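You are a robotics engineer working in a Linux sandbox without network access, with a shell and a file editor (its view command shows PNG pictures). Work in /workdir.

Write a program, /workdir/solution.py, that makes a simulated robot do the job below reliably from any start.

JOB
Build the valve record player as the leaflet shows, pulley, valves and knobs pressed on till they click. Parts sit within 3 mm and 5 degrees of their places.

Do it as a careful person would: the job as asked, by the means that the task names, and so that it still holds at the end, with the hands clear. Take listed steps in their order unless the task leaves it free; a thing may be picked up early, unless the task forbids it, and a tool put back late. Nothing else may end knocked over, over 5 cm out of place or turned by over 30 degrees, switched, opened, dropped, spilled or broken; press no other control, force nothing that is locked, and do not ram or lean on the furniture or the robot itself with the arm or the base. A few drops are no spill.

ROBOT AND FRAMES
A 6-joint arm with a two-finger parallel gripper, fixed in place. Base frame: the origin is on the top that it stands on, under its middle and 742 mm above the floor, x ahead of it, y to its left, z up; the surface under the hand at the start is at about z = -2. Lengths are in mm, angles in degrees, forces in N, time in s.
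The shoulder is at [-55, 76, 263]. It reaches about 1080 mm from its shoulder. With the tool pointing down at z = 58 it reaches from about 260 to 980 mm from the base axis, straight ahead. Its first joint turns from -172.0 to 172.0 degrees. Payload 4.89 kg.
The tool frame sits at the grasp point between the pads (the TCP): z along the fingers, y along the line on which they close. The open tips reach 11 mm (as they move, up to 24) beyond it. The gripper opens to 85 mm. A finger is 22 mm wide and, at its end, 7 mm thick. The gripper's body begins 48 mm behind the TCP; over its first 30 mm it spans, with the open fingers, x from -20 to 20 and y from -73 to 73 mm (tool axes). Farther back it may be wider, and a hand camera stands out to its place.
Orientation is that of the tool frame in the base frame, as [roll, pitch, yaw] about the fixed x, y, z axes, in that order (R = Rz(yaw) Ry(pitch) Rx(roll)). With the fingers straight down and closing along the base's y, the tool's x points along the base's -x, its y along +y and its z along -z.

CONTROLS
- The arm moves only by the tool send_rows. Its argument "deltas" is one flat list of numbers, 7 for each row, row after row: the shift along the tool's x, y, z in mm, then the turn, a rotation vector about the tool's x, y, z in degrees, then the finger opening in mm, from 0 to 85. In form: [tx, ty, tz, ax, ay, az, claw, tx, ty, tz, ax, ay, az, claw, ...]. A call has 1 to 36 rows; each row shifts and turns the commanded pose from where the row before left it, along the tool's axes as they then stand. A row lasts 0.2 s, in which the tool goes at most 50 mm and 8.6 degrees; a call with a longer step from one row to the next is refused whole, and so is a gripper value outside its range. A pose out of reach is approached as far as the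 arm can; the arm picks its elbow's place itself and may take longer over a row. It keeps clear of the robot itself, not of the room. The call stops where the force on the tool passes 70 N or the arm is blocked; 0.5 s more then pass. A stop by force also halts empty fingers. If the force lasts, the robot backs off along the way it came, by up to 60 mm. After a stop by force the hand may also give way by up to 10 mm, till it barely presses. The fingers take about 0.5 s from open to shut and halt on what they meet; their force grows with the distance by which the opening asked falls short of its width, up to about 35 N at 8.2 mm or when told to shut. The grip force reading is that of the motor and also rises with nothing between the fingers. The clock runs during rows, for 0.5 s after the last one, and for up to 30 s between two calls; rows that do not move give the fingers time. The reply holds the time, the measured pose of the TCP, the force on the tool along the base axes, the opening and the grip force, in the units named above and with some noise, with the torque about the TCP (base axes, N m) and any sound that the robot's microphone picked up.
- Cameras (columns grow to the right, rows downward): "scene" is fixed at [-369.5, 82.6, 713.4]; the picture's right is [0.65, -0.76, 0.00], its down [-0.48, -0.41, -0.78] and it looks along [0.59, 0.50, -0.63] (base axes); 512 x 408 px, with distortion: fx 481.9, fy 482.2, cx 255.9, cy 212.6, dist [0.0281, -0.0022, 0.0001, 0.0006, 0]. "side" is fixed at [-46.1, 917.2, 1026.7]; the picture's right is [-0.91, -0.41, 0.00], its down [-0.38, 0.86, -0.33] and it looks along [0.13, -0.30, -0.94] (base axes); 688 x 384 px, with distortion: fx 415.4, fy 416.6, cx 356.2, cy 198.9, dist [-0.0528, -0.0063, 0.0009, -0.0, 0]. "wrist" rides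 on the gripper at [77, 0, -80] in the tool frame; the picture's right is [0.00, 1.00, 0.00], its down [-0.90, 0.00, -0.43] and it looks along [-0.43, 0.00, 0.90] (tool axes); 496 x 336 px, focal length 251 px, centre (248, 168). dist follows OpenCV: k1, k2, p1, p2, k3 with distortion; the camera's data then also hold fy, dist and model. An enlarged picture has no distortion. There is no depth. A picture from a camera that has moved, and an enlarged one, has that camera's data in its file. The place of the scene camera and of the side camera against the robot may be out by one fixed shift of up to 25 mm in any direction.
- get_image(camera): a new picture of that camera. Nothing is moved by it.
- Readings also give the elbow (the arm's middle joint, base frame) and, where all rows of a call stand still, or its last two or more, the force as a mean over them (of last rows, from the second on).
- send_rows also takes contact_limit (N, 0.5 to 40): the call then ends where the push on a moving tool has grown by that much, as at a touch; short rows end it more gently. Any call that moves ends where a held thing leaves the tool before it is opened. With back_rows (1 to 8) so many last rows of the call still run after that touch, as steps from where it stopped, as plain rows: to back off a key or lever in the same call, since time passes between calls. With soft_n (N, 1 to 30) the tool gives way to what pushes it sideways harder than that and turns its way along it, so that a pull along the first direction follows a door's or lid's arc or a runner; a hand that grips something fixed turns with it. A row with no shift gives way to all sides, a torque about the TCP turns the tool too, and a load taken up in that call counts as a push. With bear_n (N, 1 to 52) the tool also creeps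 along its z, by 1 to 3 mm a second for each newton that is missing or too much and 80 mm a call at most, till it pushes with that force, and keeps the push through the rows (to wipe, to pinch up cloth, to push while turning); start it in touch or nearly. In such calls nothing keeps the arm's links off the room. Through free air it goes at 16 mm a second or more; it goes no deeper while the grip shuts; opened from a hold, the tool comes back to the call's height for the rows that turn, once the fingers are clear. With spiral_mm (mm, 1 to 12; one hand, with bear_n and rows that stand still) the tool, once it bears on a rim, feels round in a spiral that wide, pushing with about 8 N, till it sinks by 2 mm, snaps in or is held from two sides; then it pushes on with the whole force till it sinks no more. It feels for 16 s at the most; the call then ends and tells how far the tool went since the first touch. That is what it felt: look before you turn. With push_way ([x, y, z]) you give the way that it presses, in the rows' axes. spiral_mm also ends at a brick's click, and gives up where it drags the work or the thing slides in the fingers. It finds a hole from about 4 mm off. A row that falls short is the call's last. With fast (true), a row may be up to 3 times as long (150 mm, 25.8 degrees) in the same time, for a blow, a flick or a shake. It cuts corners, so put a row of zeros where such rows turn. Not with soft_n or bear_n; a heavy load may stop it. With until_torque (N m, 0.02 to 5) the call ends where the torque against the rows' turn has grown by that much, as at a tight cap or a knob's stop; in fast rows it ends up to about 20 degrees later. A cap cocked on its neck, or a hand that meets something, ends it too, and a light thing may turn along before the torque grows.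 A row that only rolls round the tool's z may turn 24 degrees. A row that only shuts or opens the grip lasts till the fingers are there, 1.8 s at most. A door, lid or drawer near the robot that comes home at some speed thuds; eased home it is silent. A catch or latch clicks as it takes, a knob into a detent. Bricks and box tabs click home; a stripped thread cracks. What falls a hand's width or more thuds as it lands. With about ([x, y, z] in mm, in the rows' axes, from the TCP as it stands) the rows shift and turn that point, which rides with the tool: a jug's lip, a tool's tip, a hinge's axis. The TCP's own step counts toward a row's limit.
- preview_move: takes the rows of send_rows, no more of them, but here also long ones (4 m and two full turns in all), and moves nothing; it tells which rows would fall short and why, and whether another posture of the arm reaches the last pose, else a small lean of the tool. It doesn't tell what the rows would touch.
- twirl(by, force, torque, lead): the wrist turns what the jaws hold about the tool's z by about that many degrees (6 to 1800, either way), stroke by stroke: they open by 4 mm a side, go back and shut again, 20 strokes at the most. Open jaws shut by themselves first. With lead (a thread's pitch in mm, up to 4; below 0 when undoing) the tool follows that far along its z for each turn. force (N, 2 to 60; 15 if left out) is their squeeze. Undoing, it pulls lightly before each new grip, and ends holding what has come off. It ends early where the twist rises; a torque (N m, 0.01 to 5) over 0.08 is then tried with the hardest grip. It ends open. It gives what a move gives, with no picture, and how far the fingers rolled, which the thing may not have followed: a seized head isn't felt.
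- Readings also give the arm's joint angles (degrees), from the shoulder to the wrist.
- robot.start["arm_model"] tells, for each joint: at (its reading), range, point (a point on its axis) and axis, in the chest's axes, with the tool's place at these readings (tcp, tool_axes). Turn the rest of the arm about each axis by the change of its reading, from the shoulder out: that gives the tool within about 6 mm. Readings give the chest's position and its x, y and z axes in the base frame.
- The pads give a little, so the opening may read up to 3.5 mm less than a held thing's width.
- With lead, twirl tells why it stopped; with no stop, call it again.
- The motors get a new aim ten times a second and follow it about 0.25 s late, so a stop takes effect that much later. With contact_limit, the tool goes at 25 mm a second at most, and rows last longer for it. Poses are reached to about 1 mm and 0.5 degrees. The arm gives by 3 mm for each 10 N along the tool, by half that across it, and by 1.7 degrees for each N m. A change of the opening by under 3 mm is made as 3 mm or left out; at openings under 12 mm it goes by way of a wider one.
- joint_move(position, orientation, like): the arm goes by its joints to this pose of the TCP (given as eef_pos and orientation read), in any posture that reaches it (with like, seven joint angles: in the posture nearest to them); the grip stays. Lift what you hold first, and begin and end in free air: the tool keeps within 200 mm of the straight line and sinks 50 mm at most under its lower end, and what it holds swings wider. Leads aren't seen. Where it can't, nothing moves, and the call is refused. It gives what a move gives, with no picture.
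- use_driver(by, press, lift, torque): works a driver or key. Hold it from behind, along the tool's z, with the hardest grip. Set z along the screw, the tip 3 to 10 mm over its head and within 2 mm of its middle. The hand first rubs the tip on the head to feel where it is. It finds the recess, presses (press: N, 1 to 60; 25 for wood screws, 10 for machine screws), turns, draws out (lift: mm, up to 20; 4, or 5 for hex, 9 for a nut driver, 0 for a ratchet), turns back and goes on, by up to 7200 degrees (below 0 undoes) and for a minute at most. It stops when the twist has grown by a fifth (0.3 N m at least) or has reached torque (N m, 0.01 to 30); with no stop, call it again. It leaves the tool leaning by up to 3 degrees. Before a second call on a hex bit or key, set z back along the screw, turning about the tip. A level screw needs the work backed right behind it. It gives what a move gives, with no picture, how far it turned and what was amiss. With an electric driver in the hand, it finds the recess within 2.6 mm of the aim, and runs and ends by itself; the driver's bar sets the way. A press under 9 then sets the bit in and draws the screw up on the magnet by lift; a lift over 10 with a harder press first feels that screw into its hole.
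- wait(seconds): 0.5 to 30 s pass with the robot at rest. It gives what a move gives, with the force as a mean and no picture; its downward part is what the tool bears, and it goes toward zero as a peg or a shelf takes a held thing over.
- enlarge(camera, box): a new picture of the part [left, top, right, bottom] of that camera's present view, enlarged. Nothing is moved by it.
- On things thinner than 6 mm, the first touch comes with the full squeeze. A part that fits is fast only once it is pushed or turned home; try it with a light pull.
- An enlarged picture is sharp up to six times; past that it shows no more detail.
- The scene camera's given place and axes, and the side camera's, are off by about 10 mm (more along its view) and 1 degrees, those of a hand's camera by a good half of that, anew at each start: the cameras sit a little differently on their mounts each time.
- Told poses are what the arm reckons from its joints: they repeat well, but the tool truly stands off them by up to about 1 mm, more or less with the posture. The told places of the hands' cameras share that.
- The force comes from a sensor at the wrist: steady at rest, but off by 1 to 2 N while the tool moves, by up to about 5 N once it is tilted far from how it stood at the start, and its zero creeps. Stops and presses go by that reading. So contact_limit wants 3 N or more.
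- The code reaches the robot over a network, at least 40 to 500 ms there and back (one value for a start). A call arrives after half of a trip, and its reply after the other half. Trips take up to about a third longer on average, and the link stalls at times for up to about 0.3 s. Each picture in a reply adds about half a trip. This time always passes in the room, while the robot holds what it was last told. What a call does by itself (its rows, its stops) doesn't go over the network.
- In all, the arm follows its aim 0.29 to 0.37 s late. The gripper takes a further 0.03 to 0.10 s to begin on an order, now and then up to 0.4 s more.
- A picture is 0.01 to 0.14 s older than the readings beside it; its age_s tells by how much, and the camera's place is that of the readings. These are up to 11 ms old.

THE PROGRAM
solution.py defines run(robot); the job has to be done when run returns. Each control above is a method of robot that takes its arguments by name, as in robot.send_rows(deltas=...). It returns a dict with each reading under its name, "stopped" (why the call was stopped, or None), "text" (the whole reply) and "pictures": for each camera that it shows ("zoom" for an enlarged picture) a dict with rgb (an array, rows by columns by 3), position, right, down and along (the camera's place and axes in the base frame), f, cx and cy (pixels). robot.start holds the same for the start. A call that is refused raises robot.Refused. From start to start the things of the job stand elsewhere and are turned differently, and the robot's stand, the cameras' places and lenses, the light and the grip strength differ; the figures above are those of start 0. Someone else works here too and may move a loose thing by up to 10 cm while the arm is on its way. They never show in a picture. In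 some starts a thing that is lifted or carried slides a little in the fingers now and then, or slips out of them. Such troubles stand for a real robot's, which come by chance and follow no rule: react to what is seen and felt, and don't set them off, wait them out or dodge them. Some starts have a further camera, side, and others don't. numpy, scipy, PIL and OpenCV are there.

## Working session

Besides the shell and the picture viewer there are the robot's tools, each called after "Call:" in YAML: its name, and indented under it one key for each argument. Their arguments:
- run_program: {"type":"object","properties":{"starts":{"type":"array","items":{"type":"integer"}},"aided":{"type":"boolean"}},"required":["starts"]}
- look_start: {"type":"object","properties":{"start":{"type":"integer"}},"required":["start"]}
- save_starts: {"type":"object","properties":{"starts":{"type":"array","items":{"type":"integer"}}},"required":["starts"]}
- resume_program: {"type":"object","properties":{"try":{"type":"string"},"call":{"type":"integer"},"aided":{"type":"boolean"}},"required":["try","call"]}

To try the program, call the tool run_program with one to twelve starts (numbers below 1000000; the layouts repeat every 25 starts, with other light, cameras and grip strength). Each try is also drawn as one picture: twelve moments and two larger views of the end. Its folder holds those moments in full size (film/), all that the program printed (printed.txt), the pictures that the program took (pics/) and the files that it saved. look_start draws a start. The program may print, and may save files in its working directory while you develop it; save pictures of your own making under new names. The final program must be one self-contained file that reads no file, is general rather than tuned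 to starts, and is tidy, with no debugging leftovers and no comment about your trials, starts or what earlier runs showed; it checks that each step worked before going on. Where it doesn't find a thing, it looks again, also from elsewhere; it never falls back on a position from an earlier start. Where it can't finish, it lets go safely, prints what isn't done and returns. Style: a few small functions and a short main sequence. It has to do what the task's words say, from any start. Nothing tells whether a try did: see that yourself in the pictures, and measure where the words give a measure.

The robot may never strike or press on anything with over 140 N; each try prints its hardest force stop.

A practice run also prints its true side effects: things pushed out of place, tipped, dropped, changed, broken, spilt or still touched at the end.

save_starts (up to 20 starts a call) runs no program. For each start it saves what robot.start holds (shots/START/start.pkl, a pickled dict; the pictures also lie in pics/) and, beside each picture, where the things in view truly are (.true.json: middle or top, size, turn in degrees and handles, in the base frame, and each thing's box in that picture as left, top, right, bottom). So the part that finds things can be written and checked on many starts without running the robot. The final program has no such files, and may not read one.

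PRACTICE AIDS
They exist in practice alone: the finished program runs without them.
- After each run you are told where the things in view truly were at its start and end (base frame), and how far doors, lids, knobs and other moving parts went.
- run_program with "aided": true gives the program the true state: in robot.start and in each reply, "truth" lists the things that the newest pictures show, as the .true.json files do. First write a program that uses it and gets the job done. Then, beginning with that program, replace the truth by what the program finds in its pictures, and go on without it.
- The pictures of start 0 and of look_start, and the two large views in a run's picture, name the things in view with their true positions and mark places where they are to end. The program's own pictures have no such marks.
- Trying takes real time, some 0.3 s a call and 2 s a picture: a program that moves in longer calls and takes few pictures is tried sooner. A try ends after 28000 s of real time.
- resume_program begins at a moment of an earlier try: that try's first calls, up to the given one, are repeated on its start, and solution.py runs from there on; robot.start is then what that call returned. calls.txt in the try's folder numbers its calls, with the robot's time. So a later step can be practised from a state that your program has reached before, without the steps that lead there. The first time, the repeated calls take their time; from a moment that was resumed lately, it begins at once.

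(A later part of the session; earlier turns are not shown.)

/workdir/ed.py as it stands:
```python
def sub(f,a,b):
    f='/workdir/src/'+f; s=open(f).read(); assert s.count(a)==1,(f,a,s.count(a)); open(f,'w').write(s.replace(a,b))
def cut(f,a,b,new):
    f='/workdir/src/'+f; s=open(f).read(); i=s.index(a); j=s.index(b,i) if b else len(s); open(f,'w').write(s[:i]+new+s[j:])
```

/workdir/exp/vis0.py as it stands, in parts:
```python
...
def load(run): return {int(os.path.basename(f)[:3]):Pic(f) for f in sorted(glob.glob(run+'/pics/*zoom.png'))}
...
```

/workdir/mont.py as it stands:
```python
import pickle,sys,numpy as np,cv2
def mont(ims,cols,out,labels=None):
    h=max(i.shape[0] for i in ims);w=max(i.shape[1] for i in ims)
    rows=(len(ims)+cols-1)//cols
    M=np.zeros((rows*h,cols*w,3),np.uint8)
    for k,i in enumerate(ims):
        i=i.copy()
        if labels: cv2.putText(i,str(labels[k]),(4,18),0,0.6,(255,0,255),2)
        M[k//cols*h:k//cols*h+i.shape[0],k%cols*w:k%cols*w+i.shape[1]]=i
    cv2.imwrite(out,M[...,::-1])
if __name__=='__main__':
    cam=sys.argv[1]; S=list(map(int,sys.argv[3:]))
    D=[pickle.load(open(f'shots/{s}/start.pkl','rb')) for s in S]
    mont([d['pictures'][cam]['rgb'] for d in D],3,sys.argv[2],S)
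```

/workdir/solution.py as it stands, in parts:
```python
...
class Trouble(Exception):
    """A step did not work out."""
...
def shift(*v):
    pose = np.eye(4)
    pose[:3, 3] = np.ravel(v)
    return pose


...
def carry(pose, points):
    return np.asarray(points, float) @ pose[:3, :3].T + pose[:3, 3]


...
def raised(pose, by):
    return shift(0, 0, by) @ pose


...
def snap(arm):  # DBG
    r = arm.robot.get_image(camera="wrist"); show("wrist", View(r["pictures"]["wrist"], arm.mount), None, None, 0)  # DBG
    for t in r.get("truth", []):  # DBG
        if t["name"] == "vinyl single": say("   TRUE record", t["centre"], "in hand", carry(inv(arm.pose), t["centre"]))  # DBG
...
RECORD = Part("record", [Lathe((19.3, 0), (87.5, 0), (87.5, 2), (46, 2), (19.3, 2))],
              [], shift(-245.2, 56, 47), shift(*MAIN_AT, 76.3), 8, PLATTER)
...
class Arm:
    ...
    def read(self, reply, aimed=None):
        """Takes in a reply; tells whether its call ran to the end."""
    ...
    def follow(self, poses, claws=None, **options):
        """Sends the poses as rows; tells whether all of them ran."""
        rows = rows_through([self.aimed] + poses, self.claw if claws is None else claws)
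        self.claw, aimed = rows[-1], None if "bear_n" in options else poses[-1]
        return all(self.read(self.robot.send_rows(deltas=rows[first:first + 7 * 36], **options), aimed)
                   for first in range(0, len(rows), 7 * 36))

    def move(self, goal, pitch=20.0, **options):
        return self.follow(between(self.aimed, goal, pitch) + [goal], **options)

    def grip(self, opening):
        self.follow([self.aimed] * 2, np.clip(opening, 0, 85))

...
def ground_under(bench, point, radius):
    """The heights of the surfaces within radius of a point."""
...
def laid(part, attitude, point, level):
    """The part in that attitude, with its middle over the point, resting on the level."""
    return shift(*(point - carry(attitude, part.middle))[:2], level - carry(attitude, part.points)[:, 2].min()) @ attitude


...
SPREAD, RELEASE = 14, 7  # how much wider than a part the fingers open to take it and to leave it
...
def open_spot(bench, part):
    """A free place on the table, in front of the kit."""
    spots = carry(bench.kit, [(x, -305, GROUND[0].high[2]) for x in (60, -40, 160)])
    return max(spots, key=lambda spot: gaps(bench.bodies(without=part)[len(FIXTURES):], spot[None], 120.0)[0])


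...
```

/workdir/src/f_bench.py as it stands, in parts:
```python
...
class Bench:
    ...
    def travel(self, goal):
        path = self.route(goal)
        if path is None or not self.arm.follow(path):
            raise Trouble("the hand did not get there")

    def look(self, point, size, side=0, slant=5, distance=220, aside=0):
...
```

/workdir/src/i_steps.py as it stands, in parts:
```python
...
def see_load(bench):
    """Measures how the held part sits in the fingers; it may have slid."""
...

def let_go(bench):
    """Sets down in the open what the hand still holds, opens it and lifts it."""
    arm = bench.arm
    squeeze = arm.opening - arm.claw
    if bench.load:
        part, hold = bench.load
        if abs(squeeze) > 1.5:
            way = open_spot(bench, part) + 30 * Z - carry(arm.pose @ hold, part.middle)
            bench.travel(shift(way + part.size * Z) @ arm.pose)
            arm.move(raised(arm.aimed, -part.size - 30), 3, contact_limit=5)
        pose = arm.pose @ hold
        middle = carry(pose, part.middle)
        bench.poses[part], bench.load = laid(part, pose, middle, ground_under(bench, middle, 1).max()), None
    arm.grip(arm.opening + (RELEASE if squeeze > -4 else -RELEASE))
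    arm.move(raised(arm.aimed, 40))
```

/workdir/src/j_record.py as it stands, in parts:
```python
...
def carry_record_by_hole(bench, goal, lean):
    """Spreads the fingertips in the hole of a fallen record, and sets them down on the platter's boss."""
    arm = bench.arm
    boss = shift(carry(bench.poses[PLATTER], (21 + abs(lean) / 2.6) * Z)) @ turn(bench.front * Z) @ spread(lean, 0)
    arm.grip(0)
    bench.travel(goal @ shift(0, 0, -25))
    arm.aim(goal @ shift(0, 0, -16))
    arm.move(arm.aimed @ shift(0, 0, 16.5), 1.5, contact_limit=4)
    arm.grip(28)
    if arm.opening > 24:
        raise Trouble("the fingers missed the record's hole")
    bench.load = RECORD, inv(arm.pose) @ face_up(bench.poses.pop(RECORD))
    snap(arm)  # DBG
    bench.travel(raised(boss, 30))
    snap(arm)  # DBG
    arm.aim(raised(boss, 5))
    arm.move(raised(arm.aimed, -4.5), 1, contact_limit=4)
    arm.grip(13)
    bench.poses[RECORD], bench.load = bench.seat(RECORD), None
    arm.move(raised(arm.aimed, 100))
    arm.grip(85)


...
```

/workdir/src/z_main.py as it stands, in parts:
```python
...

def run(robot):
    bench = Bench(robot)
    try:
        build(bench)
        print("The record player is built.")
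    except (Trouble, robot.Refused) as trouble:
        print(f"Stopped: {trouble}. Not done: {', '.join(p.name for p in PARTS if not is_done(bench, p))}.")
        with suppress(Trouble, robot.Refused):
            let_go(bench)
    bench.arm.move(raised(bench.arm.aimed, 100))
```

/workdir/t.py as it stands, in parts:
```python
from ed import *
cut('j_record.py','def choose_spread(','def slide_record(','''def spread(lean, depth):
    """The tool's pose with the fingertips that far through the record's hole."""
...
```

```bash
cd /workdir && python - <<'E'
from ed import *
sub('j_record.py','''    arm.grip(28)
    if arm.opening > 24:
        raise Trouble("the fingers missed the record's hole")
''','''    arm.grip(28)
''')
sub('j_record.py','''    bench.travel(raised(boss, 30))
    snap(arm)  # DBG
''','''    bench.travel(raised(boss, 30))
    see_load(bench)
''')
cut('i_steps.py','def let_go(bench):',None,'''def let_go(bench):
    """Sets down in the open what the hand still holds, frees it and lifts the hand."""
    arm = bench.arm
    by_hole = bench.load and bench.load[0] is RECORD and arm.claw > 0
    if bench.load:
        part, hold = bench.load
        if by_hole or arm.opening - arm.claw > 1.5:
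            way = open_spot(bench, part) + 30 * Z - carry(arm.pose @ hold, part.middle)
            bench.travel(shift(way + part.size * Z) @ arm.pose)
            arm.move(raised(arm.aimed, -part.size - 30), 3, contact_limit=5)
        pose = arm.pose @ hold
        middle = carry(pose, part.middle)
        bench.poses[part], bench.load = laid(part, pose, middle, ground_under(bench, middle, 1).max()), None
    arm.grip(13 if by_hole else arm.opening + RELEASE)
    arm.move(raised(arm.aimed, 40))
''')
sub('f_bench.py','''        if path is None or not self.arm.follow(path):
            raise Trouble("the hand did not get there")
''','''        if path is None:
            raise Trouble("the hand has no way there")
        if not self.arm.follow(path):
            raise Trouble("the hand was stopped, or lost what it held")
''')
s=open('exp/b3.py').read(); body=s[s.rindex('def run(robot):'):]
open('exp/b3_body.py','w').write(body)
E
cat src/z_main.py exp/b3_body.py > exp/b3.py && python res.py 027_start39 39 15 exp/b3.py && python -m py_compile solution.py
```

```text
(no output)
```

Call:
resume_program:
  try: "027_start39"
  call: 682
  aided: true

```text
start 39: the program ran to its end; ended at 937 s after 72 calls; force stops 0; side effects: none; picture: runs/031_start39/film.png
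truly, at the start (base frame, mm): main bearing middle [23.0, 387.0, 13.0], turned -177.0 degrees; spindle hub middle [156.0, 307.0, 45.0], turned -86.0 degrees; drive motor middle [82.0, 367.0, 60.0], turned -86.0 degrees; vinyl single middle [277.0, 947.0, 48.0], turned -86.0 degrees; idler wheel middle [147.0, 437.0, 41.0], turned -86.0 degrees; arm pillar middle [357.0, 451.0, 49.0], turned -86.0 degrees; platter middle [90.0, 934.0, 34.0], turned -86.0 degrees; record weight middle [226.0, 312.0, 45.0], turned -86.0 degrees; tone arm middle [73.0, 648.0, 29.0], turned 4.0 degrees; arm rest middle [361.0, 386.0, 50.0], turned -86.0 degrees; counterweight middle [366.0, 322.0, 42.0], turned -86.0 degrees; motor pulley middle [86.0, 303.0, 41.0], turned -86.0 degrees; radio valve middle [287.0, 447.0, 58.0], turned -86.0 degrees; radio valve middle [291.0, 382.0, 58.0], turned -86.0 degrees; radio valve middle [296.0, 317.0, 58.0], turned -86.0 degrees; control knob middle [217.0, 442.0, 43.0], turned -86.0 degrees
truly, at the end (base frame, mm): spindle hub middle [238.0, 700.0, 65.0], turned -85.0 degrees; drive motor middle [318.0, 793.0, 48.0], turned -50.0 degrees; vinyl single middle [238.0, 700.0, 77.0], turned -100.0 degrees; idler wheel middle [311.0, 770.0, 67.0], turned -41.0 degrees; arm pillar middle [313.0, 582.0, 61.0], turned -26.0 degrees; platter middle [238.0, 700.0, 74.0], turned -151.0 degrees; record weight middle [226.0, 312.0, 45.0], turned -86.0 degrees; tone arm middle [252.0, 579.0, 87.0], turned -87.0 degrees; arm rest middle [218.0, 576.0, 61.0], turned -87.0 degrees; counterweight middle [344.0, 584.0, 90.0], turned -88.0 degrees; motor pulley middle [318.0, 793.0, 67.0], turned -56.0 degrees; radio valve middle [348.0, 532.0, 80.0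], turned -86.0 degrees; radio valve middle [306.0, 530.0, 80.0], turned -86.0 degrees; radio valve middle [264.0, 526.0, 80.0], turned -86.0 degrees; control knob middle [220.0, 523.0, 58.0], turned -86.0 degrees; control knob middle [177.0, 521.0, 58.0], turned -84.0 degrees
```

```bash
cd /workdir && sed -n 8,140p runs/031_start39/log.txt | cut -c1-160; cat runs/031_start39/printed.txt | head
```

```text
 860.5     . [189.  875.6 241.1] [ 0.77 -0.7  -1.23] 28.9 0.0 
 860.5   view 3 record 0.9 real 38
 860.5    off [-243.05   -1.08   40.16] [-0.13 -0.27 -0.  ] true (0.5 0.2 -0.7) tilt 22
 860.5 record spread 8 3 30
 864.3     . [188.9 875.6 241.1] [ 0.88 -0.43 -1.5 ] 0.0 29.3 
 868.0     . [199.1 936.4  79.8] [ 0.7 -0.6 -0.7] 0.0 28.6 
 869.0     . [203.1 937.9  71.4] [ 0.6 -0.3 -0.4] 0.0 29.0 
 869.0       aim [ 0.08 -0.01  0.17]
 872.3     . [211.3 939.5  56.9] [ 0.  -0.6 -0.9] 0.0 28.8 
 873.7     . [210.8 939.6  58.5] [-0.31 -0.94  1.49] 28.9 0.1 
 873.7   view 4 wrist 0 real 56
 873.7    TRUE record [221.0, 941.0, 41.0] in hand [ 0.06 -0.93 20.28]
 878.4     . [234.5 698.9 140.6] [ 0.19 -0.5  -1.  ] 28.9 0.2 
 878.4    in hand [-0.09 -0.53  0.01] [ 0.01 -0.02 -0.15] 0.73 true (0.0 -1.1 0.6) tilt 0
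 878.4   view 5 held record 0.73 real 67
 879.7     . [234.6 698.9 115.8] [ 0.2 -0.2 -0.6] 28.9 0.1 
 879.7       aim [-0.21  0.02  0.04]
 881.7     . [234.5 699.1 111. ] [ 0.   0.  -0.7] 28.9 0.1 
 883.3     . [234.6 699.1 111. ] [-0.07 -0.09 -0.44] 12.2 0.0 
 885.5     . [234.6 698.5 211.3] [ 0.  -0.2 -0.6] 12.9 0.0 
 887.2     . [234.6 698.5 211.1] [ 0.05 -0.11 -0.53] 85.3 0.2 
 887.2   view 6 record 0.67 real 78
 887.2    off [-1.34 -0.06 76.3 ] [-1.34 -0.06  0.  ] true (0.5 0.6 -1.0) tilt 0
 889.1     . [234.6 698.5 211.1] [ 0.08 -0.13 -0.48] 30.3 0.0 
 891.8     . [218.  575.8 126.3] [-0.01  0.   -0.41] 30.3 0.1 
 892.8     . [218.1 576.1 107.1] [0.1 0.2 0. ] 30.3 0.1 
 892.8       aim [-0.12 -0.15 -0.52]
 894.4     . [218.  576.1 107.1] [0.1  0.05 0.61] 18.0 17.3 
 895.6     . [218.  576.1 107.1] [ 0.1 -0.3 -0.3] 18.0 17.2 
 896.9     . [218.  576.1 107.1] [ 0.24 -0.23 -0.11] 25.8 0.0 
 899.2     . [253.7 578.  198.3] [-0.28 -0.36 -0.15] 25.8 0.1 
 899.2   view 7 rest 0.58 real 106
 899.2 REST yaw -4.26 true -4.83
 901.0     . [253.7 578.  198.2] [-0.4   0.05 -0.6 ] 29.9 0.0 
 903.3     . [217.5 576.3 126.9] [ 0.17  0.2  -0.38] 29.9 0.1 
 904.3     . [217.7 576.9 106.3] [ 0.3 -0.1  0. ] 29.9 0.0 
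 905.4     . [217.6 576.8 106.3] [ 0.  -0.1  0.3] 29.9 0.0 
 906.6     . [218.2 576.  107.3] [ 0.4  0.  -0.2] 29.9 0.1 
 907.8     . [217.6 576.6 106. ] [ 0.1 -0.2  0. ] 29.9 0.0 
 907.8       aim [ 0.12 -0.26  0.58]
 909.1     . [217.7 576.5 106.2] [ 0.32 -0.23 -0.04] 18.0 17.6 
 910.3     . [217.7 576.5 106.2] [-0.1  0.2  0.3] 18.0 17.1 
 911.7     . [217.7 576.5 106.1] [-0.07 -0.09  0.19] 26.5 0.1 
 914.0     . [253.7 577.8 198.3] [-0.16  0.21  0.16] 26.5 0.2 
 914.0   view 8 rest 0.56 real 133
 914.0 REST yaw -0.15 true 0.17
 915.7     . [253.7 577.8 198.2] [-0.16  0.48 -0.19] 30.3 0.0 
 918.0     . [218.2 576.2 126.5] [ 0.4   0.26 -0.57] 30.3 0.1 
 919.0     . [218.2 576.  106.3] [ 0.3  0.2 -0.2] 30.3 0.0 
 919.0       aim [-0.22 -0.05  0.28]
 920.4     . [218.1 575.9 106.3] [0.28 0.04 0.  ] 18.0 21.0 
 921.7     . [218.1 576.  106.3] [-0.1 -0.2  0.5] 18.0 21.1 
 923.1     . [218.1 576.  106.3] [0.35 0.05 0.25] 25.8 0.1 
 925.4     . [254.1 577.9 198.5] [ 0.01 -0.12  0.03] 25.8 0.0 
 925.4   view 9 rest 0.53 real 156
 925.4 REST yaw 17.46 true 12.17
 927.1     . [254.1 578.  198.4] [ 0.04  0.03 -0.46] 29.9 0.1 
 929.6     . [218.4 576.6 126.5] [ 0.3   0.1  -0.42] 29.9 0.1 
 930.7     . [218.6 576.8 107.1] [ 0.4 -0.3  0.1] 29.9 0.1 
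 930.7       aim [-0.06 -0.27 -0.52]
 932.0     . [218.5 576.8 107.4] [ 0.06 -0.36  1.6 ] 18.0 16.3 
 933.6     . [218.6 576.7 107.4] [-0.2 -0.6  2.8] 18.0 17.1 
 934.8     . [218.5 576.7 107.1] [0.1  0.24 0.35] 26.5 0.0 
 937.0     . [253.8 578.  198.1] [ 0.2  -0.46 -0.06] 26.5 0.1 
 937.0   view 10 rest 0.56 real 180
 937.0 REST yaw -0.57 true -0.83
```

```bash
cd /workdir && cat src/*.py > solution.py && python -m py_compile solution.py && cp solution.py old/sol_032.py && cat dev.py | head -60
```

```text
import glob,os,json,pickle,time
os.makedirs('/tmp/devw',exist_ok=True)
for f in sorted(glob.glob('/workdir/src/[a-y]_*.py')): exec(compile(open(f).read(),f,'exec'))
from mont import mont
def say(*a): print(*a)
def keep(*a): pass
def show(*a): pass
def log_reply(*a): pass
def pic(run,n,kind='zoom'):
    f=glob.glob(f'/workdir/runs/{run}/pics/{n:03d}_{kind}.png')[0]
    d=json.load(open(f[:-4]+'.json')); d['rgb']=cv2.imread(f)[...,::-1].copy(); return d
def overlay(v,solids,pose,others=(),k=2,gain=1):
    im=cv2.resize(np.clip(255*(v.rgb/255)**(1/gain),0,255).astype(np.uint8),None,fx=k,fy=k,interpolation=cv2.INTER_CUBIC)
    P,px,n=v.outline(posed(solids,pose),others)
    for p in px: cv2.circle(im,tuple(np.round(((p+.5)*k-.5)*16).astype(int).tolist()),12,(0,255,0),-1,cv2.LINE_AA,4)
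    return im
def tri(*obs):
    A=np.zeros((3,3));b=np.zeros(3)
    for v,uv in obs:
        p=place(v.pose); d=unit(v.pose[:3,:3]@np.r_[(np.array(uv)-v.centre)/v.f,1]);M=np.eye(3)-np.outer(d,d);A+=M;b+=M@p
    return np.linalg.solve(A,b)
def kept(run):
    out=[]
    with open(f'/workdir/runs/{run}/keep.pkl','rb') as f:
        while True:
            try: out.append(pickle.load(f))
            except EOFError: return out
def kview(e):
    t,_,n,label,rgb,told,pose,f,centre,ap,op,ppose,share=e
    v=View(dict(right=told[:3,0],down=told[:3,1],along=told[:3,2],position=told[:3,3],f=f,cx=centre[0]+.5,cy=centre[1]+.5,rgb=rgb),inv(told)@pose,posed(hand_solids(round(op))[4:],ap))
    v.label,v.hand,v.opening,v.fit,v.share,v.n=label,ap,op,ppose,share,n
    return v
def views(run): return {e[2]:kview(e) for e in kept(run) if e[1]=='view'}
def calib(run): return [e[2:] for e in kept(run) if e[1]=='calibration'][-1]
class FakeRobot:
    class Refused(Exception): pass
    def __init__(s,n): s.start=pickle.load(open(f'/workdir/shots/{n%25}/start.pkl','rb'))
    def preview_move(s,**k): return {}
def fakebench(n,kit=None):
    b=Bench(FakeRobot(n))
    if kit is None:
        os.chdir('/workdir'); from tr import truth; kit=truekit(truth(n%25))
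    b.kit=kit; b.poses={p:kit@p.home for p in PARTS}; return b
SL={'drive motor':(320,-177),'idler wheel':(255,-107),'platter':(-245,-131.5),'record weight':(385,-37),'arm rest':(320,103),'counterweight':(385,103),'motor pulley':(385,-177),'vinyl single':(-245,56)}
def truekit(truth):
    A=np.array([SL[t['name']] for t in truth if t['name'] in SL]); B=np.array([t['centre'][:2] for t in truth if t['name'] in SL])
    a=(A-A.mean(0))@[1,1j]; b=(B-B.mean(0))@[1,1j]; yaw=np.degrees(np.angle((b*a.conj()).sum()))
    return shift(*B.mean(0),0)@turn(yaw*Z)@shift(*-A.mean(0),0)
```

Call:
run_program:
  starts: [25,26,27,28,30,33,34,37,43,46,47,48]
  aided: true

```text
start 25: the program ran to its end; ended at 846 s after 986 calls; force stops 0; side effects: none; picture: runs/032_start25/film.png
truly, at the start (base frame, mm): main bearing middle [-8.0, 359.0, 13.0], turned 18.0 degrees; spindle hub middle [139.0, 284.0, 45.0], turned -94.0 degrees; drive motor middle [74.0, 354.0, 60.0], turned -94.0 degrees; vinyl single middle [345.0, 902.0, 48.0], turned -94.0 degrees; idler wheel middle [148.0, 414.0, 41.0], turned -94.0 degrees; arm pillar middle [358.0, 400.0, 49.0], turned -94.0 degrees; platter middle [158.0, 914.0, 34.0], turned -94.0 degrees; record weight middle [209.0, 279.0, 45.0], turned -94.0 degrees; tone arm middle [103.0, 632.0, 29.0], turned -4.0 degrees; arm rest middle [353.0, 335.0, 50.0], turned -94.0 degrees; counterweight middle [349.0, 270.0, 42.0], turned -94.0 degrees; motor pulley middle [70.0, 289.0, 41.0], turned -94.0 degrees; radio valve middle [288.0, 404.0, 58.0], turned -94.0 degrees; radio valve middle [283.0, 339.0, 58.0], turned -94.0 degrees; radio valve middle [279.0, 275.0, 58.0], turned -94.0 degrees; control knob middle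 [218.0, 409.0, 43.0], turned -94.0 degrees
truly, at the end (base frame, mm): main bearing middle [273.0, 661.0, 40.0], turned 13.0 degrees; spindle hub middle [273.0, 660.0, 65.0], turned -125.0 degrees; drive motor middle [365.0, 743.0, 48.0], turned -58.0 degrees; vinyl single middle [274.0, 660.0, 77.0], turned -91.0 degrees; idler wheel middle [355.0, 721.0, 67.0], turned -49.0 degrees; arm pillar middle [332.0, 535.0, 61.0], turned -154.0 degrees; platter middle [274.0, 660.0, 74.0], turned -105.0 degrees; record weight middle [273.0, 660.0, 88.0], turned -94.0 degrees; tone arm middle [272.0, 539.0, 87.0], turned -94.0 degrees; arm rest middle [237.0, 541.0, 61.0], turned -94.0 degrees; counterweight middle [363.0, 532.0, 90.0], turned -94.0 degrees; motor pulley middle [365.0, 743.0, 67.0], turned -60.0 degrees; radio valve middle [360.0, 481.0, 80.0], turned -94.0 degrees; radio valve middle [318.0, 484.0, 80.0], turned -94.0 degrees; radio valve middle [276.0, 486.0, 80.0], turned -94.0 degrees; control knob middle [232.0, 489.0, 58.0], turned -96.0 degrees
Setback with the arm pillar: the hand was stopped, or lost what it held.
The record player is built.

start 26: the program ran to its end; ended at 850 s after 811 calls; force stops 0; side effects: none; picture: runs/032_start26/film.png
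truly, at the start (base frame, mm): main bearing middle [335.0, 379.0, 13.0], turned 83.0 degrees; spindle hub middle [373.0, 333.0, 43.0], turned 147.0 degrees; drive motor middle [329.0, 219.0, 60.0], turned -130.0 degrees; vinyl single middle [869.0, 505.0, 48.0], turned -130.0 degrees; idler wheel middle [424.0, 225.0, 41.0], turned -130.0 degrees; arm pillar middle [586.0, 91.0, 49.0], turned -130.0 degrees; platter middle [724.0, 625.0, 34.0], turned -130.0 degrees; record weight middle [395.0, 80.0, 45.0], turned -130.0 degrees; tone arm middle [515.0, 428.0, 29.0], turned -40.0 degrees; arm rest middle [544.0, 41.0, 50.0], turned -130.0 degrees; counterweight middle [503.0, -9.0, 42.0], turned -130.0 degrees; motor pulley middle [287.0, 169.0, 41.0], turned -130.0 degrees; radio valve middle [532.0, 135.0, 58.0], turned -130.0 degrees; radio valve middle [490.0, 85.0, 58.0], turned -130.0 degrees; radio valve middle [449.0, 35.0, 58.0], turned -130.0 degrees; control knob middle [478.0, 180.0, 43.0], turned -130.0 degrees
truly, at the end (base frame, mm): main bearing middle [670.0, 352.0, 40.0], turned 72.0 degrees; spindle hub middle [670.0, 352.0, 65.0], turned 136.0 degrees; drive motor middle [793.0, 365.0, 48.0], turned -100.0 degrees; vinyl single middle [670.0, 352.0, 77.0], turned -123.0 degrees; idler wheel middle [771.0, 353.0, 67.0], turned -85.0 degrees; arm pillar middle [643.0, 215.0, 61.0], turned -70.0 degrees; platter middle [670.0, 352.0, 74.0], turned -130.0 degrees; record weight middle [670.0, 353.0, 88.0], turned -130.0 degrees; tone arm middle [597.0, 253.0, 87.0], turned -130.0 degrees; arm rest middle [570.0, 276.0, 61.0], turned -130.0 degrees; counterweight middle [667.0, 194.0, 90.0], turned -130.0 degrees; motor pulley middle [793.0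, 365.0, 67.0], turned -101.0 degrees; radio valve middle [634.0, 155.0, 80.0], turned -130.0 degrees; radio valve middle [602.0, 182.0, 80.0], turned -130.0 degrees; radio valve middle [570.0, 209.0, 80.0], turned -130.0 degrees; control knob middle [536.0, 237.0, 58.0], turned -130.0 degrees
The record player is built.

start 27: the program ran to its end; ended at 916 s after 737 calls; force stops 0; side effects: none; picture: runs/032_start27/film.png
truly, at the start (base frame, mm): main bearing middle [254.0, 293.0, 13.0], turned 53.0 degrees; spindle hub middle [319.0, 166.0, 45.0], turned -129.0 degrees; drive motor middle [306.0, 260.0, 60.0], turned -129.0 degrees; vinyl single middle [843.0, 552.0, 48.0], turned -129.0 degrees; idler wheel middle [401.0, 267.0, 41.0], turned -129.0 degrees; arm pillar middle [564.0, 134.0, 49.0], turned -129.0 degrees; platter middle [697.0, 670.0, 34.0], turned -129.0 degrees; record weight middle [374.0, 122.0, 45.0], turned -129.0 degrees; tone arm middle [490.0, 471.0, 29.0], turned -39.0 degrees; arm rest middle [523.0, 84.0, 50.0], turned -129.0 degrees; counterweight middle [482.0, 33.0, 42.0], turned -129.0 degrees; motor pulley middle [265.0, 210.0, 41.0], turned -129.0 degrees; radio valve middle [510.0, 179.0, 58.0], turned -129.0 degrees; radio valve middle [469.0, 128.0, 58.0], turned -129.0 degrees; radio valve middle [428.0, 78.0, 58.0], turned -129.0 degrees; control knob middle [456.0, 223.0, 43.0], turned -129.0 degrees
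truly, at the end (base frame, mm): main bearing middle [646.0, 397.0, 40.0], turned 43.0 degrees; spindle hub middle [646.0, 397.0, 65.0], turned -123.0 degrees; drive motor middle [769.0, 411.0, 48.0], turned -99.0 degrees; vinyl single middle [646.0, 397.0, 77.0], turned -123.0 degrees; idler wheel middle [748.0, 399.0, 67.0], turned -72.0 degrees; arm pillar middle [621.0, 261.0, 61.0], turned 171.0 degrees; platter middle [646.0, 397.0, 74.0], turned -160.0 degrees; record weight middle [645.0, 397.0, 88.0], turned -129.0 degrees; tone arm middle [575.0, 299.0, 87.0], turned -129.0 degrees; arm rest middle [547.0, 320.0, 62.0], turned -129.0 degrees; counterweight middle [647.0, 240.0, 90.0], turned -129.0 degrees; motor pulley middle [769.0, 411.0, 67.0], turned -98.0 degrees; radio valve middle [613.0, 200.0, 80.0], turned -129.0 degrees; radio valve middle [580.0, 226.0, 80.0], turned -129.0 degrees; radio valve middle [547.0, 253.0, 80.0], turned -129.0 degrees; control knob middle [513.0, 281.0, 58.0], turned -112.0 degrees
The record player is built.

start 28: the program ran to its end; ended at 1448 s after 789 calls; force stops 0; side effects: none; picture: runs/032_start28/film.png
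truly, at the start (base frame, mm): main bearing middle [55.0, 456.0, 28.0], turned -93.0 degrees; spindle hub middle [-26.0, 462.0, 34.0], turned 31.0 degrees; drive motor middle [51.0, 391.0, 60.0], turned -93.0 degrees; vinyl single middle [313.0, 944.0, 48.0], turned -93.0 degrees; idler wheel middle [125.0, 453.0, 41.0], turned -93.0 degrees; arm pillar middle [334.0, 442.0, 49.0], turned -93.0 degrees; platter middle [126.0, 953.0, 34.0], turned -93.0 degrees; record weight middle [188.0, 319.0, 45.0], turned -93.0 degrees; tone arm middle [75.0, 671.0, 29.0], turned -3.0 degrees; arm rest middle [331.0, 377.0, 50.0], turned -93.0 degrees; counterweight middle [328.0, 312.0, 42.0], turned -93.0 degrees; motor pulley middle [48.0, 326.0, 41.0], turned -93.0 degrees; radio valve middle [264.0, 446.0, 58.0], turned -93.0 degrees; radio valve middle [261.0, 381.0, 58.0], turned -93.0 degrees; radio valve middle [258.0, 316.0, 58.0], turned -93.0 degrees; control knob middle [194.0, 449.0, 43.0], turned -93.0 degrees
truly, at the end (base frame, mm): main bearing middle [246.0, 702.0, 40.0], turned -93.0 degrees; spindle hub middle [246.0, 702.0, 65.0], turned 32.0 degrees; drive motor middle [336.0, 786.0, 48.0], turned -63.0 degrees; vinyl single middle [313.0, 944.0, 48.0], turned -93.0 degrees; idler wheel middle [326.0, 763.0, 67.0], turned -48.0 degrees; arm pillar middle [307.0, 577.0, 61.0], turned -138.0 degrees; platter middle [247.0, 702.0, 74.0], turned 177.0 degrees; record weight middle [188.0, 320.0, 45.0], turned -93.0 degrees; tone arm middle [106.0, 656.0, 15.0], turned 173.0 degrees; arm rest middle [212.0, 581.0, 62.0], turned -93.0 degrees; counterweight middle [328.0, 313.0, 42.0], turned -93.0 degrees; motor pulley middle [336.0, 786.0, 67.0],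 turned -62.0 degrees; radio valve middle [336.0, 524.0, 80.0], turned -93.0 degrees; radio valve middle [294.0, 525.0, 80.0], turned -93.0 degrees; radio valve middle [252.0, 527.0, 80.0], turned -103.0 degrees; control knob middle [208.0, 529.0, 58.0], turned -93.0 degrees
Setback with the control knob: the control knob has been moved.
Setback with the tone arm: the hand was stopped, or lost what it held.
Setback with the tone arm: the tone arm lies where the hand cannot take it.
Setback with the tone arm: the tone arm lies where the hand cannot take it.
Setback with the tone arm: the tone arm lies where the hand cannot take it.
Setback with the tone arm: the tone arm lies where the hand cannot take it.
Setback with the tone arm: the tone arm lies where the hand cannot take it.
Setback with the tone arm: the tone arm lies where the hand cannot take it.
Setback with the tone arm: the tone arm lies where the hand cannot take it.
Setback with the tone arm: the tone arm lies where the hand cannot take it.
Stopped: the tone arm will not go home. Not done: tone arm, counterweight, record, record weight.

start 30: the program ran to its end; ended at 1032 s after 939 calls; force stops 0; side effects: none; picture: runs/032_start30/film.png
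truly, at the start (base frame, mm): main bearing middle [19.0, 356.0, 13.0], turned -135.0 degrees; spindle hub middle [7.0, 496.0, 34.0], turned -95.0 degrees; drive motor middle [85.0, 368.0, 60.0], turned -85.0 degrees; vinyl single middle [272.0, 950.0, 48.0], turned -85.0 degrees; idler wheel middle [149.0, 438.0, 41.0], turned -85.0 degrees; arm pillar middle [359.0, 455.0, 49.0], turned -85.0 degrees; platter middle [85.0, 935.0, 34.0], turned -85.0 degrees; record weight middle [230.0, 314.0, 45.0], turned -85.0 degrees; tone arm middle [72.0, 648.0, 29.0], turned 5.0 degrees; arm rest middle [364.0, 391.0, 50.0], turned -85.0 degrees; counterweight middle [369.0, 326.0, 42.0], turned -85.0 degrees; motor pulley middle [90.0, 303.0, 41.0], turned -85.0 degrees; radio valve middle [289.0, 450.0, 58.0], turned -85.0 degrees; radio valve middle [294.0, 385.0, 58.0], turned -85.0 degrees; radio valve middle [300.0, 320.0, 58.0], turned -85.0 degrees; control knob middle [219.0, 444.0, 43.0], turned -85.0 degrees
truly, at the end (base frame, mm): main bearing middle [237.0, 702.0, 40.0], turned -145.0 degrees; spindle hub middle [236.0, 702.0, 65.0], turned -105.0 degrees; drive motor middle [315.0, 796.0, 48.0], turned -57.0 degrees; vinyl single middle [236.0, 701.0, 77.0], turned -79.0 degrees; idler wheel middle [309.0, 773.0, 67.0], turned -40.0 degrees; arm pillar middle [313.0, 585.0, 61.0], turned -25.0 degrees; platter middle [237.0, 702.0, 74.0], turned -161.0 degrees; record weight middle [236.0, 701.0, 88.0], turned -85.0 degrees; tone arm middle [253.0, 580.0, 87.0], turned -85.0 degrees; arm rest middle [218.0, 577.0, 61.0], turned -85.0 degrees; counterweight middle [344.0, 588.0, 90.0], turned -85.0 degrees; motor pulley middle [315.0, 796.0, 67.0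], turned -56.0 degrees; radio valve middle [348.0, 535.0, 80.0], turned -85.0 degrees; radio valve middle [306.0, 532.0, 80.0], turned -85.0 degrees; radio valve middle [265.0, 529.0, 80.0], turned -85.0 degrees; control knob middle [221.0, 525.0, 58.0], turned -85.0 degrees
Setback with the drive motor: the drive motor has been moved.
The record player is built.

start 33: the program ran to its end; ended at 996 s after 994 calls; force stops 0; side effects: none; picture: runs/032_start33/film.png
truly, at the start (base frame, mm): main bearing middle [277.0, 350.0, 13.0], turned -93.0 degrees; spindle hub middle [233.0, 293.0, 34.0], turned 14.0 degrees; drive motor middle [280.0, 254.0, 60.0], turned -137.0 degrees; vinyl single middle [852.0, 473.0, 48.0], turned -137.0 degrees; idler wheel middle [376.0, 248.0, 41.0], turned -137.0 degrees; arm pillar middle [520.0, 95.0, 49.0], turned -137.0 degrees; platter middle [722.0, 609.0, 34.0], turned -137.0 degrees; record weight middle [330.0, 108.0, 45.0], turned -137.0 degrees; tone arm middle [491.0, 439.0, 29.0], turned -47.0 degrees; arm rest middle [473.0, 51.0, 50.0], turned -137.0 degrees; counterweight middle [426.0, 6.0, 42.0], turned -137.0 degrees; motor pulley middle [233.0, 209.0, 41.0], turned -137.0 degrees; radio valve middle [472.0, 146.0, 58.0], turned -137.0 degrees; radio valve middle [425.0, 102.0, 58.0], turned -137.0 degrees; radio valve middle [378.0, 57.0, 58.0], turned -137.0 degrees; control knob middle [424.0, 197.0, 43.0], turned -137.0 degrees
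truly, at the end (base frame, mm): main bearing middle [636.0, 345.0, 40.0], turned -94.0 degrees; spindle hub middle [636.0, 345.0, 65.0], turned 12.0 degrees; drive motor middle [759.0, 343.0, 48.0], turned -107.0 degrees; vinyl single middle [636.0, 345.0, 77.0], turned -133.0 degrees; idler wheel middle [736.0, 333.0, 67.0], turned -92.0 degrees; arm pillar middle [593.0, 213.0, 61.0], turned -77.0 degrees; platter middle [636.0, 345.0, 74.0], turned -137.0 degrees; record weight middle [636.0, 345.0, 88.0], turned -133.0 degrees; tone arm middle [551.0, 256.0, 87.0], turned -137.0 degrees; arm rest middle [527.0, 282.0, 61.0], turned -138.0 degrees; counterweight middle [614.0, 189.0, 90.0], turned -137.0 degrees; motor pulley middle [759.0, 343.0, 67.0], turned -108.0 degrees; radio valve middle [575.0, 154.0, 80.0], turned -137.0 degrees; radio valve middle [547.0, 185.0, 80.0], turned -136.0 degrees; radio valve middle [518.0, 215.0, 80.0], turned -137.0 degrees; control knob middle [488.0, 248.0, 58.0], turned -137.0 degrees
Setback with the control knob: the hand was stopped, or lost what it held.
The record player is built.

start 34: the program ran to its end; ended at 892 s after 721 calls; force stops 0; side effects: none; picture: runs/032_start34/film.png
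truly, at the start (base frame, mm): main bearing middle [-15.0, 407.0, 10.0], turned 101.0 degrees; spindle hub middle [132.0, 310.0, 45.0], turned -83.0 degrees; drive motor middle [54.0, 367.0, 60.0], turned -83.0 degrees; vinyl single middle [219.0, 956.0, 48.0], turned -83.0 degrees; idler wheel middle [116.0, 439.0, 41.0], turned -83.0 degrees; arm pillar middle [378.0, 531.0, 11.0], turned 11.0 degrees; platter middle [32.0, 933.0, 34.0], turned -83.0 degrees; record weight middle [201.0, 319.0, 45.0], turned -83.0 degrees; tone arm middle [31.0, 646.0, 29.0], turned 7.0 degrees; arm rest middle [332.0, 400.0, 50.0], turned -83.0 degrees; counterweight middle [340.0, 336.0, 42.0], turned -83.0 degrees; motor pulley middle [62.0, 302.0, 41.0], turned -83.0 degrees; radio valve middle [255.0, 456.0, 58.0], turned -83.0 degrees; radio valve middle [263.0, 392.0, 58.0], turned -83.0 degrees; radio valve middle [271.0, 327.0, 58.0], turned -83.0 degrees; control knob middle [186.0, 448.0, 43.0], turned -83.0 degrees
truly, at the end (base frame, mm): main bearing middle [193.0, 706.0, 40.0], turned 112.0 degrees; spindle hub middle [193.0, 706.0, 65.0], turned -83.0 degrees; drive motor middle [268.0, 804.0, 48.0], turned -53.0 degrees; vinyl single middle [193.0, 706.0, 77.0], turned -78.0 degrees; idler wheel middle [262.0, 780.0, 67.0], turned -37.0 degrees; arm pillar middle [274.0, 593.0, 61.0], turned -121.0 degrees; platter middle [193.0, 706.0, 74.0], turned -144.0 degrees; record weight middle [192.0, 706.0, 88.0], turned -83.0 degrees; tone arm middle [214.0, 586.0, 87.0], turned -83.0 degrees; arm rest middle [180.0, 581.0, 61.0], turned -83.0 degrees; counterweight middle [305.0, 598.0, 90.0], turned -83.0 degrees; motor pulley middle [268.0, 804.0, 67.0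], turned -53.0 degrees; radio valve middle [311.0, 545.0, 80.0], turned -83.0 degrees; radio valve middle [270.0, 540.0, 80.0], turned -83.0 degrees; radio valve middle [228.0, 535.0, 80.0], turned -83.0 degrees; control knob middle [184.0, 529.0, 58.0], turned -85.0 degrees
The record player is built.

start 37: the program ran to its end; ended at 1317 s after 1093 calls; force stops 0; side effects: none; picture: runs/032_start37/film.png
truly, at the start (base frame, mm): main bearing middle [-1.0, 491.0, 22.0], turned -141.0 degrees; spindle hub middle [85.0, 518.0, 32.0], turned 84.0 degrees; drive motor middle [54.0, 366.0, 60.0], turned -84.0 degrees; vinyl single middle [223.0, 954.0, 48.0], turned -84.0 degrees; idler wheel middle [117.0, 438.0, 41.0], turned -84.0 degrees; arm pillar middle [325.0, 462.0, 49.0], turned -84.0 degrees; platter middle [37.0, 933.0, 34.0], turned -84.0 degrees; record weight middle [201.0, 317.0, 45.0], turned -84.0 degrees; tone arm middle [33.0, 645.0, 29.0], turned 6.0 degrees; arm rest middle [332.0, 397.0, 50.0], turned -84.0 degrees; counterweight middle [340.0, 333.0, 42.0], turned -84.0 degrees; motor pulley middle [62.0, 301.0, 41.0], turned -84.0 degrees; radio valve middle [256.0, 454.0, 58.0], turned -84.0 degrees; radio valve middle [263.0, 389.0, 58.0], turned -84.0 degrees; radio valve middle [270.0, 325.0, 58.0], turned -84.0 degrees; control knob middle [186.0, 446.0, 43.0], turned -84.0 degrees
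truly, at the end (base frame, mm): main bearing middle [195.0, 704.0, 40.0], turned -150.0 degrees; spindle hub middle [195.0, 704.0, 65.0], turned 174.0 degrees; drive motor middle [271.0, 802.0, 48.0], turned -54.0 degrees; vinyl single middle [195.0, 704.0, 77.0], turned -77.0 degrees; idler wheel middle [265.0, 777.0, 67.0], turned -39.0 degrees; arm pillar middle [275.0, 591.0, 61.0], turned -144.0 degrees; platter middle [195.0, 705.0, 74.0], turned -144.0 degrees; record weight middle [195.0, 705.0, 88.0], turned -93.0 degrees; tone arm middle [215.0, 583.0, 87.0], turned -83.0 degrees; arm rest middle [181.0, 579.0, 62.0], turned -84.0 degrees; counterweight middle [306.0, 595.0, 90.0], turned -84.0 degrees; motor pulley middle [271.0, 802.0, 67.0], turned -53.0 degrees; radio valve middle [313.0, 542.0, 80.0], turned -84.0 degrees; radio valve middle [271.0, 537.0, 80.0], turned -84.0 degrees; radio valve middle [229.0, 533.0, 80.0], turned -84.0 degrees; control knob middle [185.0, 528.0, 58.0], turned -84.0 degrees
Setback with the record weight: the record weight has been moved.
The record player is built.

start 43: the program ran to its end; ended at 1445 s after 962 calls; force stops 0; side effects: none; picture: runs/032_start43/film.png
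truly, at the start (base frame, mm): main bearing middle [23.0, 512.0, 13.0], turned -140.0 degrees; spindle hub middle [103.0, 486.0, 43.0], turned -103.0 degrees; drive motor middle [83.0, 349.0, 60.0], turned -91.0 degrees; vinyl single middle [327.0, 909.0, 48.0], turned -91.0 degrees; idler wheel middle [154.0, 412.0, 41.0], turned -91.0 degrees; arm pillar middle [364.0, 409.0, 49.0], turned -91.0 degrees; platter middle [139.0, 913.0, 34.0], turned -91.0 degrees; record weight middle [222.0, 281.0, 45.0], turned -91.0 degrees; tone arm middle [98.0, 628.0, 29.0], turned -1.0 degrees; arm rest middle [363.0, 344.0, 50.0], turned -91.0 degrees; counterweight middle [362.0, 279.0, 42.0], turned -91.0 degrees; motor pulley middle [82.0, 284.0, 41.0], turned -91.0 degrees; radio valve middle [294.0, 410.0, 58.0], turned -91.0 degrees; radio valve middle [293.0, 345.0, 58.0], turned -91.0 degrees; radio valve middle [292.0, 280.0, 58.0], turned -91.0 degrees; control knob middle [224.0, 411.0, 43.0], turned -91.0 degrees
truly, at the end (base frame, mm): main bearing middle [267.0, 666.0, 40.0], turned -140.0 degrees; spindle hub middle [266.0, 666.0, 65.0], turned -58.0 degrees; drive motor middle [355.0, 753.0, 48.0], turned -60.0 degrees; vinyl single middle [266.0, 666.0, 77.0], turned -86.0 degrees; idler wheel middle [346.0, 730.0, 67.0], turned -39.0 degrees; arm pillar middle [332.0, 542.0, 61.0], turned -31.0 degrees; platter middle [267.0, 666.0, 74.0], turned -106.0 degrees; record weight middle [266.0, 666.0, 88.0], turned -91.0 degrees; tone arm middle [271.0, 543.0, 87.0], turned -90.0 degrees; arm rest middle [237.0, 544.0, 61.0], turned -91.0 degrees; counterweight middle [363.0, 542.0, 90.0], turned -91.0 degrees; motor pulley middle [355.0, 753.0, 67.0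], turned -62.0 degrees; radio valve middle [362.0, 490.0, 80.0], turned -91.0 degrees; radio valve middle [320.0, 491.0, 80.0], turned -91.0 degrees; radio valve middle [278.0, 491.0, 80.0], turned -91.0 degrees; control knob middle [234.0, 492.0, 58.0], turned -91.0 degrees
Setback with the spindle hub: the spindle hub has been moved.
Setback with the spindle hub: something keeps the fingers from the spindle hub.
Setback with the spindle hub: something keeps the fingers from the spindle hub.
The record player is built.

start 46: the program ran to its end; ended at 1315 s after 898 calls; force stops 0; side effects: none; picture: runs/032_start46/film.png
truly, at the start (base frame, mm): main bearing middle [-14.0, 545.0, 13.0], turned -86.0 degrees; spindle hub middle [95.0, 530.0, 32.0], turned 107.0 degrees; drive motor middle [71.0, 387.0, 60.0], turned -84.0 degrees; vinyl single middle [242.0, 974.0, 48.0], turned -84.0 degrees; idler wheel middle [133.0, 460.0, 41.0], turned -84.0 degrees; arm pillar middle [394.0, 579.0, 11.0], turned 6.0 degrees; platter middle [55.0, 954.0, 34.0], turned -84.0 degrees; record weight middle [217.0, 338.0, 45.0], turned -84.0 degrees; tone arm middle [50.0, 667.0, 29.0], turned 6.0 degrees; arm rest middle [349.0, 418.0, 50.0], turned -84.0 degrees; counterweight middle [356.0, 353.0, 42.0], turned -84.0 degrees; motor pulley middle [78.0, 323.0, 41.0], turned -84.0 degrees; radio valve middle [272.0, 475.0, 58.0], turned -84.0 degrees; radio valve middle [279.0, 410.0, 58.0], turned -84.0 degrees; radio valve middle [286.0, 346.0, 58.0], turned -84.0 degrees; control knob middle [203.0, 467.0, 43.0], turned -84.0 degrees
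truly, at the end (base frame, mm): main bearing middle [213.0, 725.0, 40.0], turned -98.0 degrees; spindle hub middle [213.0, 725.0, 65.0], turned 21.0 degrees; drive motor middle [291.0, 822.0, 48.0], turned -57.0 degrees; vinyl single middle [213.0, 725.0, 77.0], turned -73.0 degrees; idler wheel middle [284.0, 797.0, 67.0], turned -41.0 degrees; arm pillar middle [294.0, 610.0, 61.0], turned -125.0 degrees; platter middle [213.0, 725.0, 74.0], turned -159.0 degrees; record weight middle [213.0, 725.0, 88.0], turned -84.0 degrees; tone arm middle [235.0, 604.0, 87.0], turned -84.0 degrees; arm rest middle [200.0, 600.0, 61.0], turned -83.0 degrees; counterweight middle [326.0, 614.0, 90.0], turned -84.0 degrees; motor pulley middle [291.0, 822.0, 67.0], turned -43.0 degrees; radio valve middle [330.0, 562.0, 80.0], turned -84.0 degrees; radio valve middle [289.0, 558.0, 80.0], turned -84.0 degrees; radio valve middle [247.0, 553.0, 80.0], turned -84.0 degrees; control knob middle [203.0, 548.0, 58.0], turned -84.0 degrees
Setback with the record weight: the hand was stopped, or lost what it held.
The record player is built.

start 47: the program ran to its end; ended at 890 s after 899 calls; force stops 0; side effects: none; picture: runs/032_start47/film.png
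truly, at the start (base frame, mm): main bearing middle [91.0, 462.0, 22.0], turned -105.0 degrees; spindle hub middle [171.0, 276.0, 45.0], turned -94.0 degrees; drive motor middle [105.0, 345.0, 60.0], turned -94.0 degrees; vinyl single middle [373.0, 895.0, 48.0], turned -94.0 degrees; idler wheel middle [179.0, 406.0, 41.0], turned -94.0 degrees; arm pillar middle [388.0, 393.0, 49.0], turned -94.0 degrees; platter middle [185.0, 906.0, 34.0], turned -94.0 degrees; record weight middle [241.0, 272.0, 45.0], turned -94.0 degrees; tone arm middle [132.0, 624.0, 29.0], turned -4.0 degrees; arm rest middle [384.0, 328.0, 50.0], turned -94.0 degrees; counterweight middle [380.0, 263.0, 42.0], turned -94.0 degrees; motor pulley middle [101.0, 280.0, 41.0], turned -94.0 degrees; radio valve middle [318.0, 397.0, 58.0], turned -94.0 degrees; radio valve middle [314.0, 332.0, 58.0], turned -94.0 degrees; radio valve middle [310.0, 267.0, 58.0], turned -94.0 degrees; control knob middle [249.0, 401.0, 43.0], turned -94.0 degrees
truly, at the end (base frame, mm): main bearing middle [302.0, 654.0, 40.0], turned -169.0 degrees; spindle hub middle [302.0, 654.0, 65.0], turned -139.0 degrees; drive motor middle [394.0, 737.0, 48.0], turned -64.0 degrees; vinyl single middle [302.0, 654.0, 77.0], turned -87.0 degrees; idler wheel middle [384.0, 715.0, 67.0], turned -74.0 degrees; arm pillar middle [361.0, 528.0, 61.0], turned -33.0 degrees; platter middle [303.0, 654.0, 74.0], turned -108.0 degrees; record weight middle [302.0, 653.0, 88.0], turned -93.0 degrees; tone arm middle [301.0, 532.0, 87.0], turned -94.0 degrees; arm rest middle [266.0, 534.0, 61.0], turned -94.0 degrees; counterweight middle [392.0, 525.0, 90.0], turned -94.0 degrees; motor pulley middle [394.0, 737.0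, 67.0], turned -63.0 degrees; radio valve middle [389.0, 474.0, 80.0], turned -94.0 degrees; radio valve middle [347.0, 477.0, 80.0], turned -93.0 degrees; radio valve middle [306.0, 479.0, 80.0], turned -94.0 degrees; control knob middle [262.0, 482.0, 58.0], turned -93.0 degrees
Setback with the idler wheel: the idler wheel has been moved.
The record player is built.

start 48: the program ran to its end; ended at 862 s after 688 calls; force stops 0; side effects: none; picture: runs/032_start48/film.png
truly, at the start (base frame, mm): main bearing middle [378.0, 221.0, 13.0], turned -91.0 degrees; spindle hub middle [373.0, 46.0, 45.0], turned -139.0 degrees; drive motor middle [376.0, 141.0, 60.0], turned -139.0 degrees; vinyl single middle [956.0, 336.0, 48.0], turned -139.0 degrees; idler wheel middle [471.0, 131.0, 41.0], turned -139.0 degrees; arm pillar middle [609.0, -27.0, 49.0], turned -139.0 degrees; platter middle [832.0, 478.0, 34.0], turned -139.0 degrees; record weight middle [419.0, -7.0, 45.0], turned -139.0 degrees; tone arm middle [594.0, 318.0, 29.0], turned -49.0 degrees; arm rest middle [560.0, -70.0, 50.0], turned -139.0 degrees; counterweight middle [511.0, -112.0, 42.0], turned -139.0 degrees; motor pulley middle [327.0, 99.0, 41.0], turned -139.0 degrees; radio valve middle [563.0, 26.0, 58.0], turned -139.0 degrees; radio valve middle [514.0, -17.0, 58.0], turned -139.0 degrees; radio valve middle [465.0, -60.0, 58.0], turned -139.0 degrees; control knob middle [517.0, 79.0, 43.0], turned -139.0 degrees
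truly, at the end (base frame, mm): main bearing middle [734.0, 218.0, 40.0], turned -95.0 degrees; spindle hub middle [734.0, 218.0, 65.0], turned -139.0 degrees; drive motor middle [858.0, 211.0, 48.0], turned -108.0 degrees; vinyl single middle [734.0, 218.0, 77.0], turned -130.0 degrees; idler wheel middle [835.0, 202.0, 67.0], turned -94.0 degrees; arm pillar middle [686.0, 87.0, 61.0], turned -78.0 degrees; platter middle [734.0, 218.0, 74.0], turned -139.0 degrees; record weight middle [734.0, 218.0, 88.0], turned -139.0 degrees; tone arm middle [646.0, 132.0, 87.0], turned -138.0 degrees; arm rest middle [624.0, 158.0, 61.0], turned -139.0 degrees; counterweight middle [708.0, 64.0, 90.0], turned -139.0 degrees; motor pulley middle [858.0, 211.0, 67.0], turned -109.0 degrees; radio valve middle [668.0, 29.0, 80.0], turned -139.0 degrees; radio valve middle [641.0, 61.0, 80.0], turned -139.0 degrees; radio valve middle [613.0, 92.0, 80.0], turned -139.0 degrees; control knob middle [584.0, 126.0, 58.0], turned -152.0 degrees
Setback with the control knob: the control knob has been moved.
The record player is built.
```

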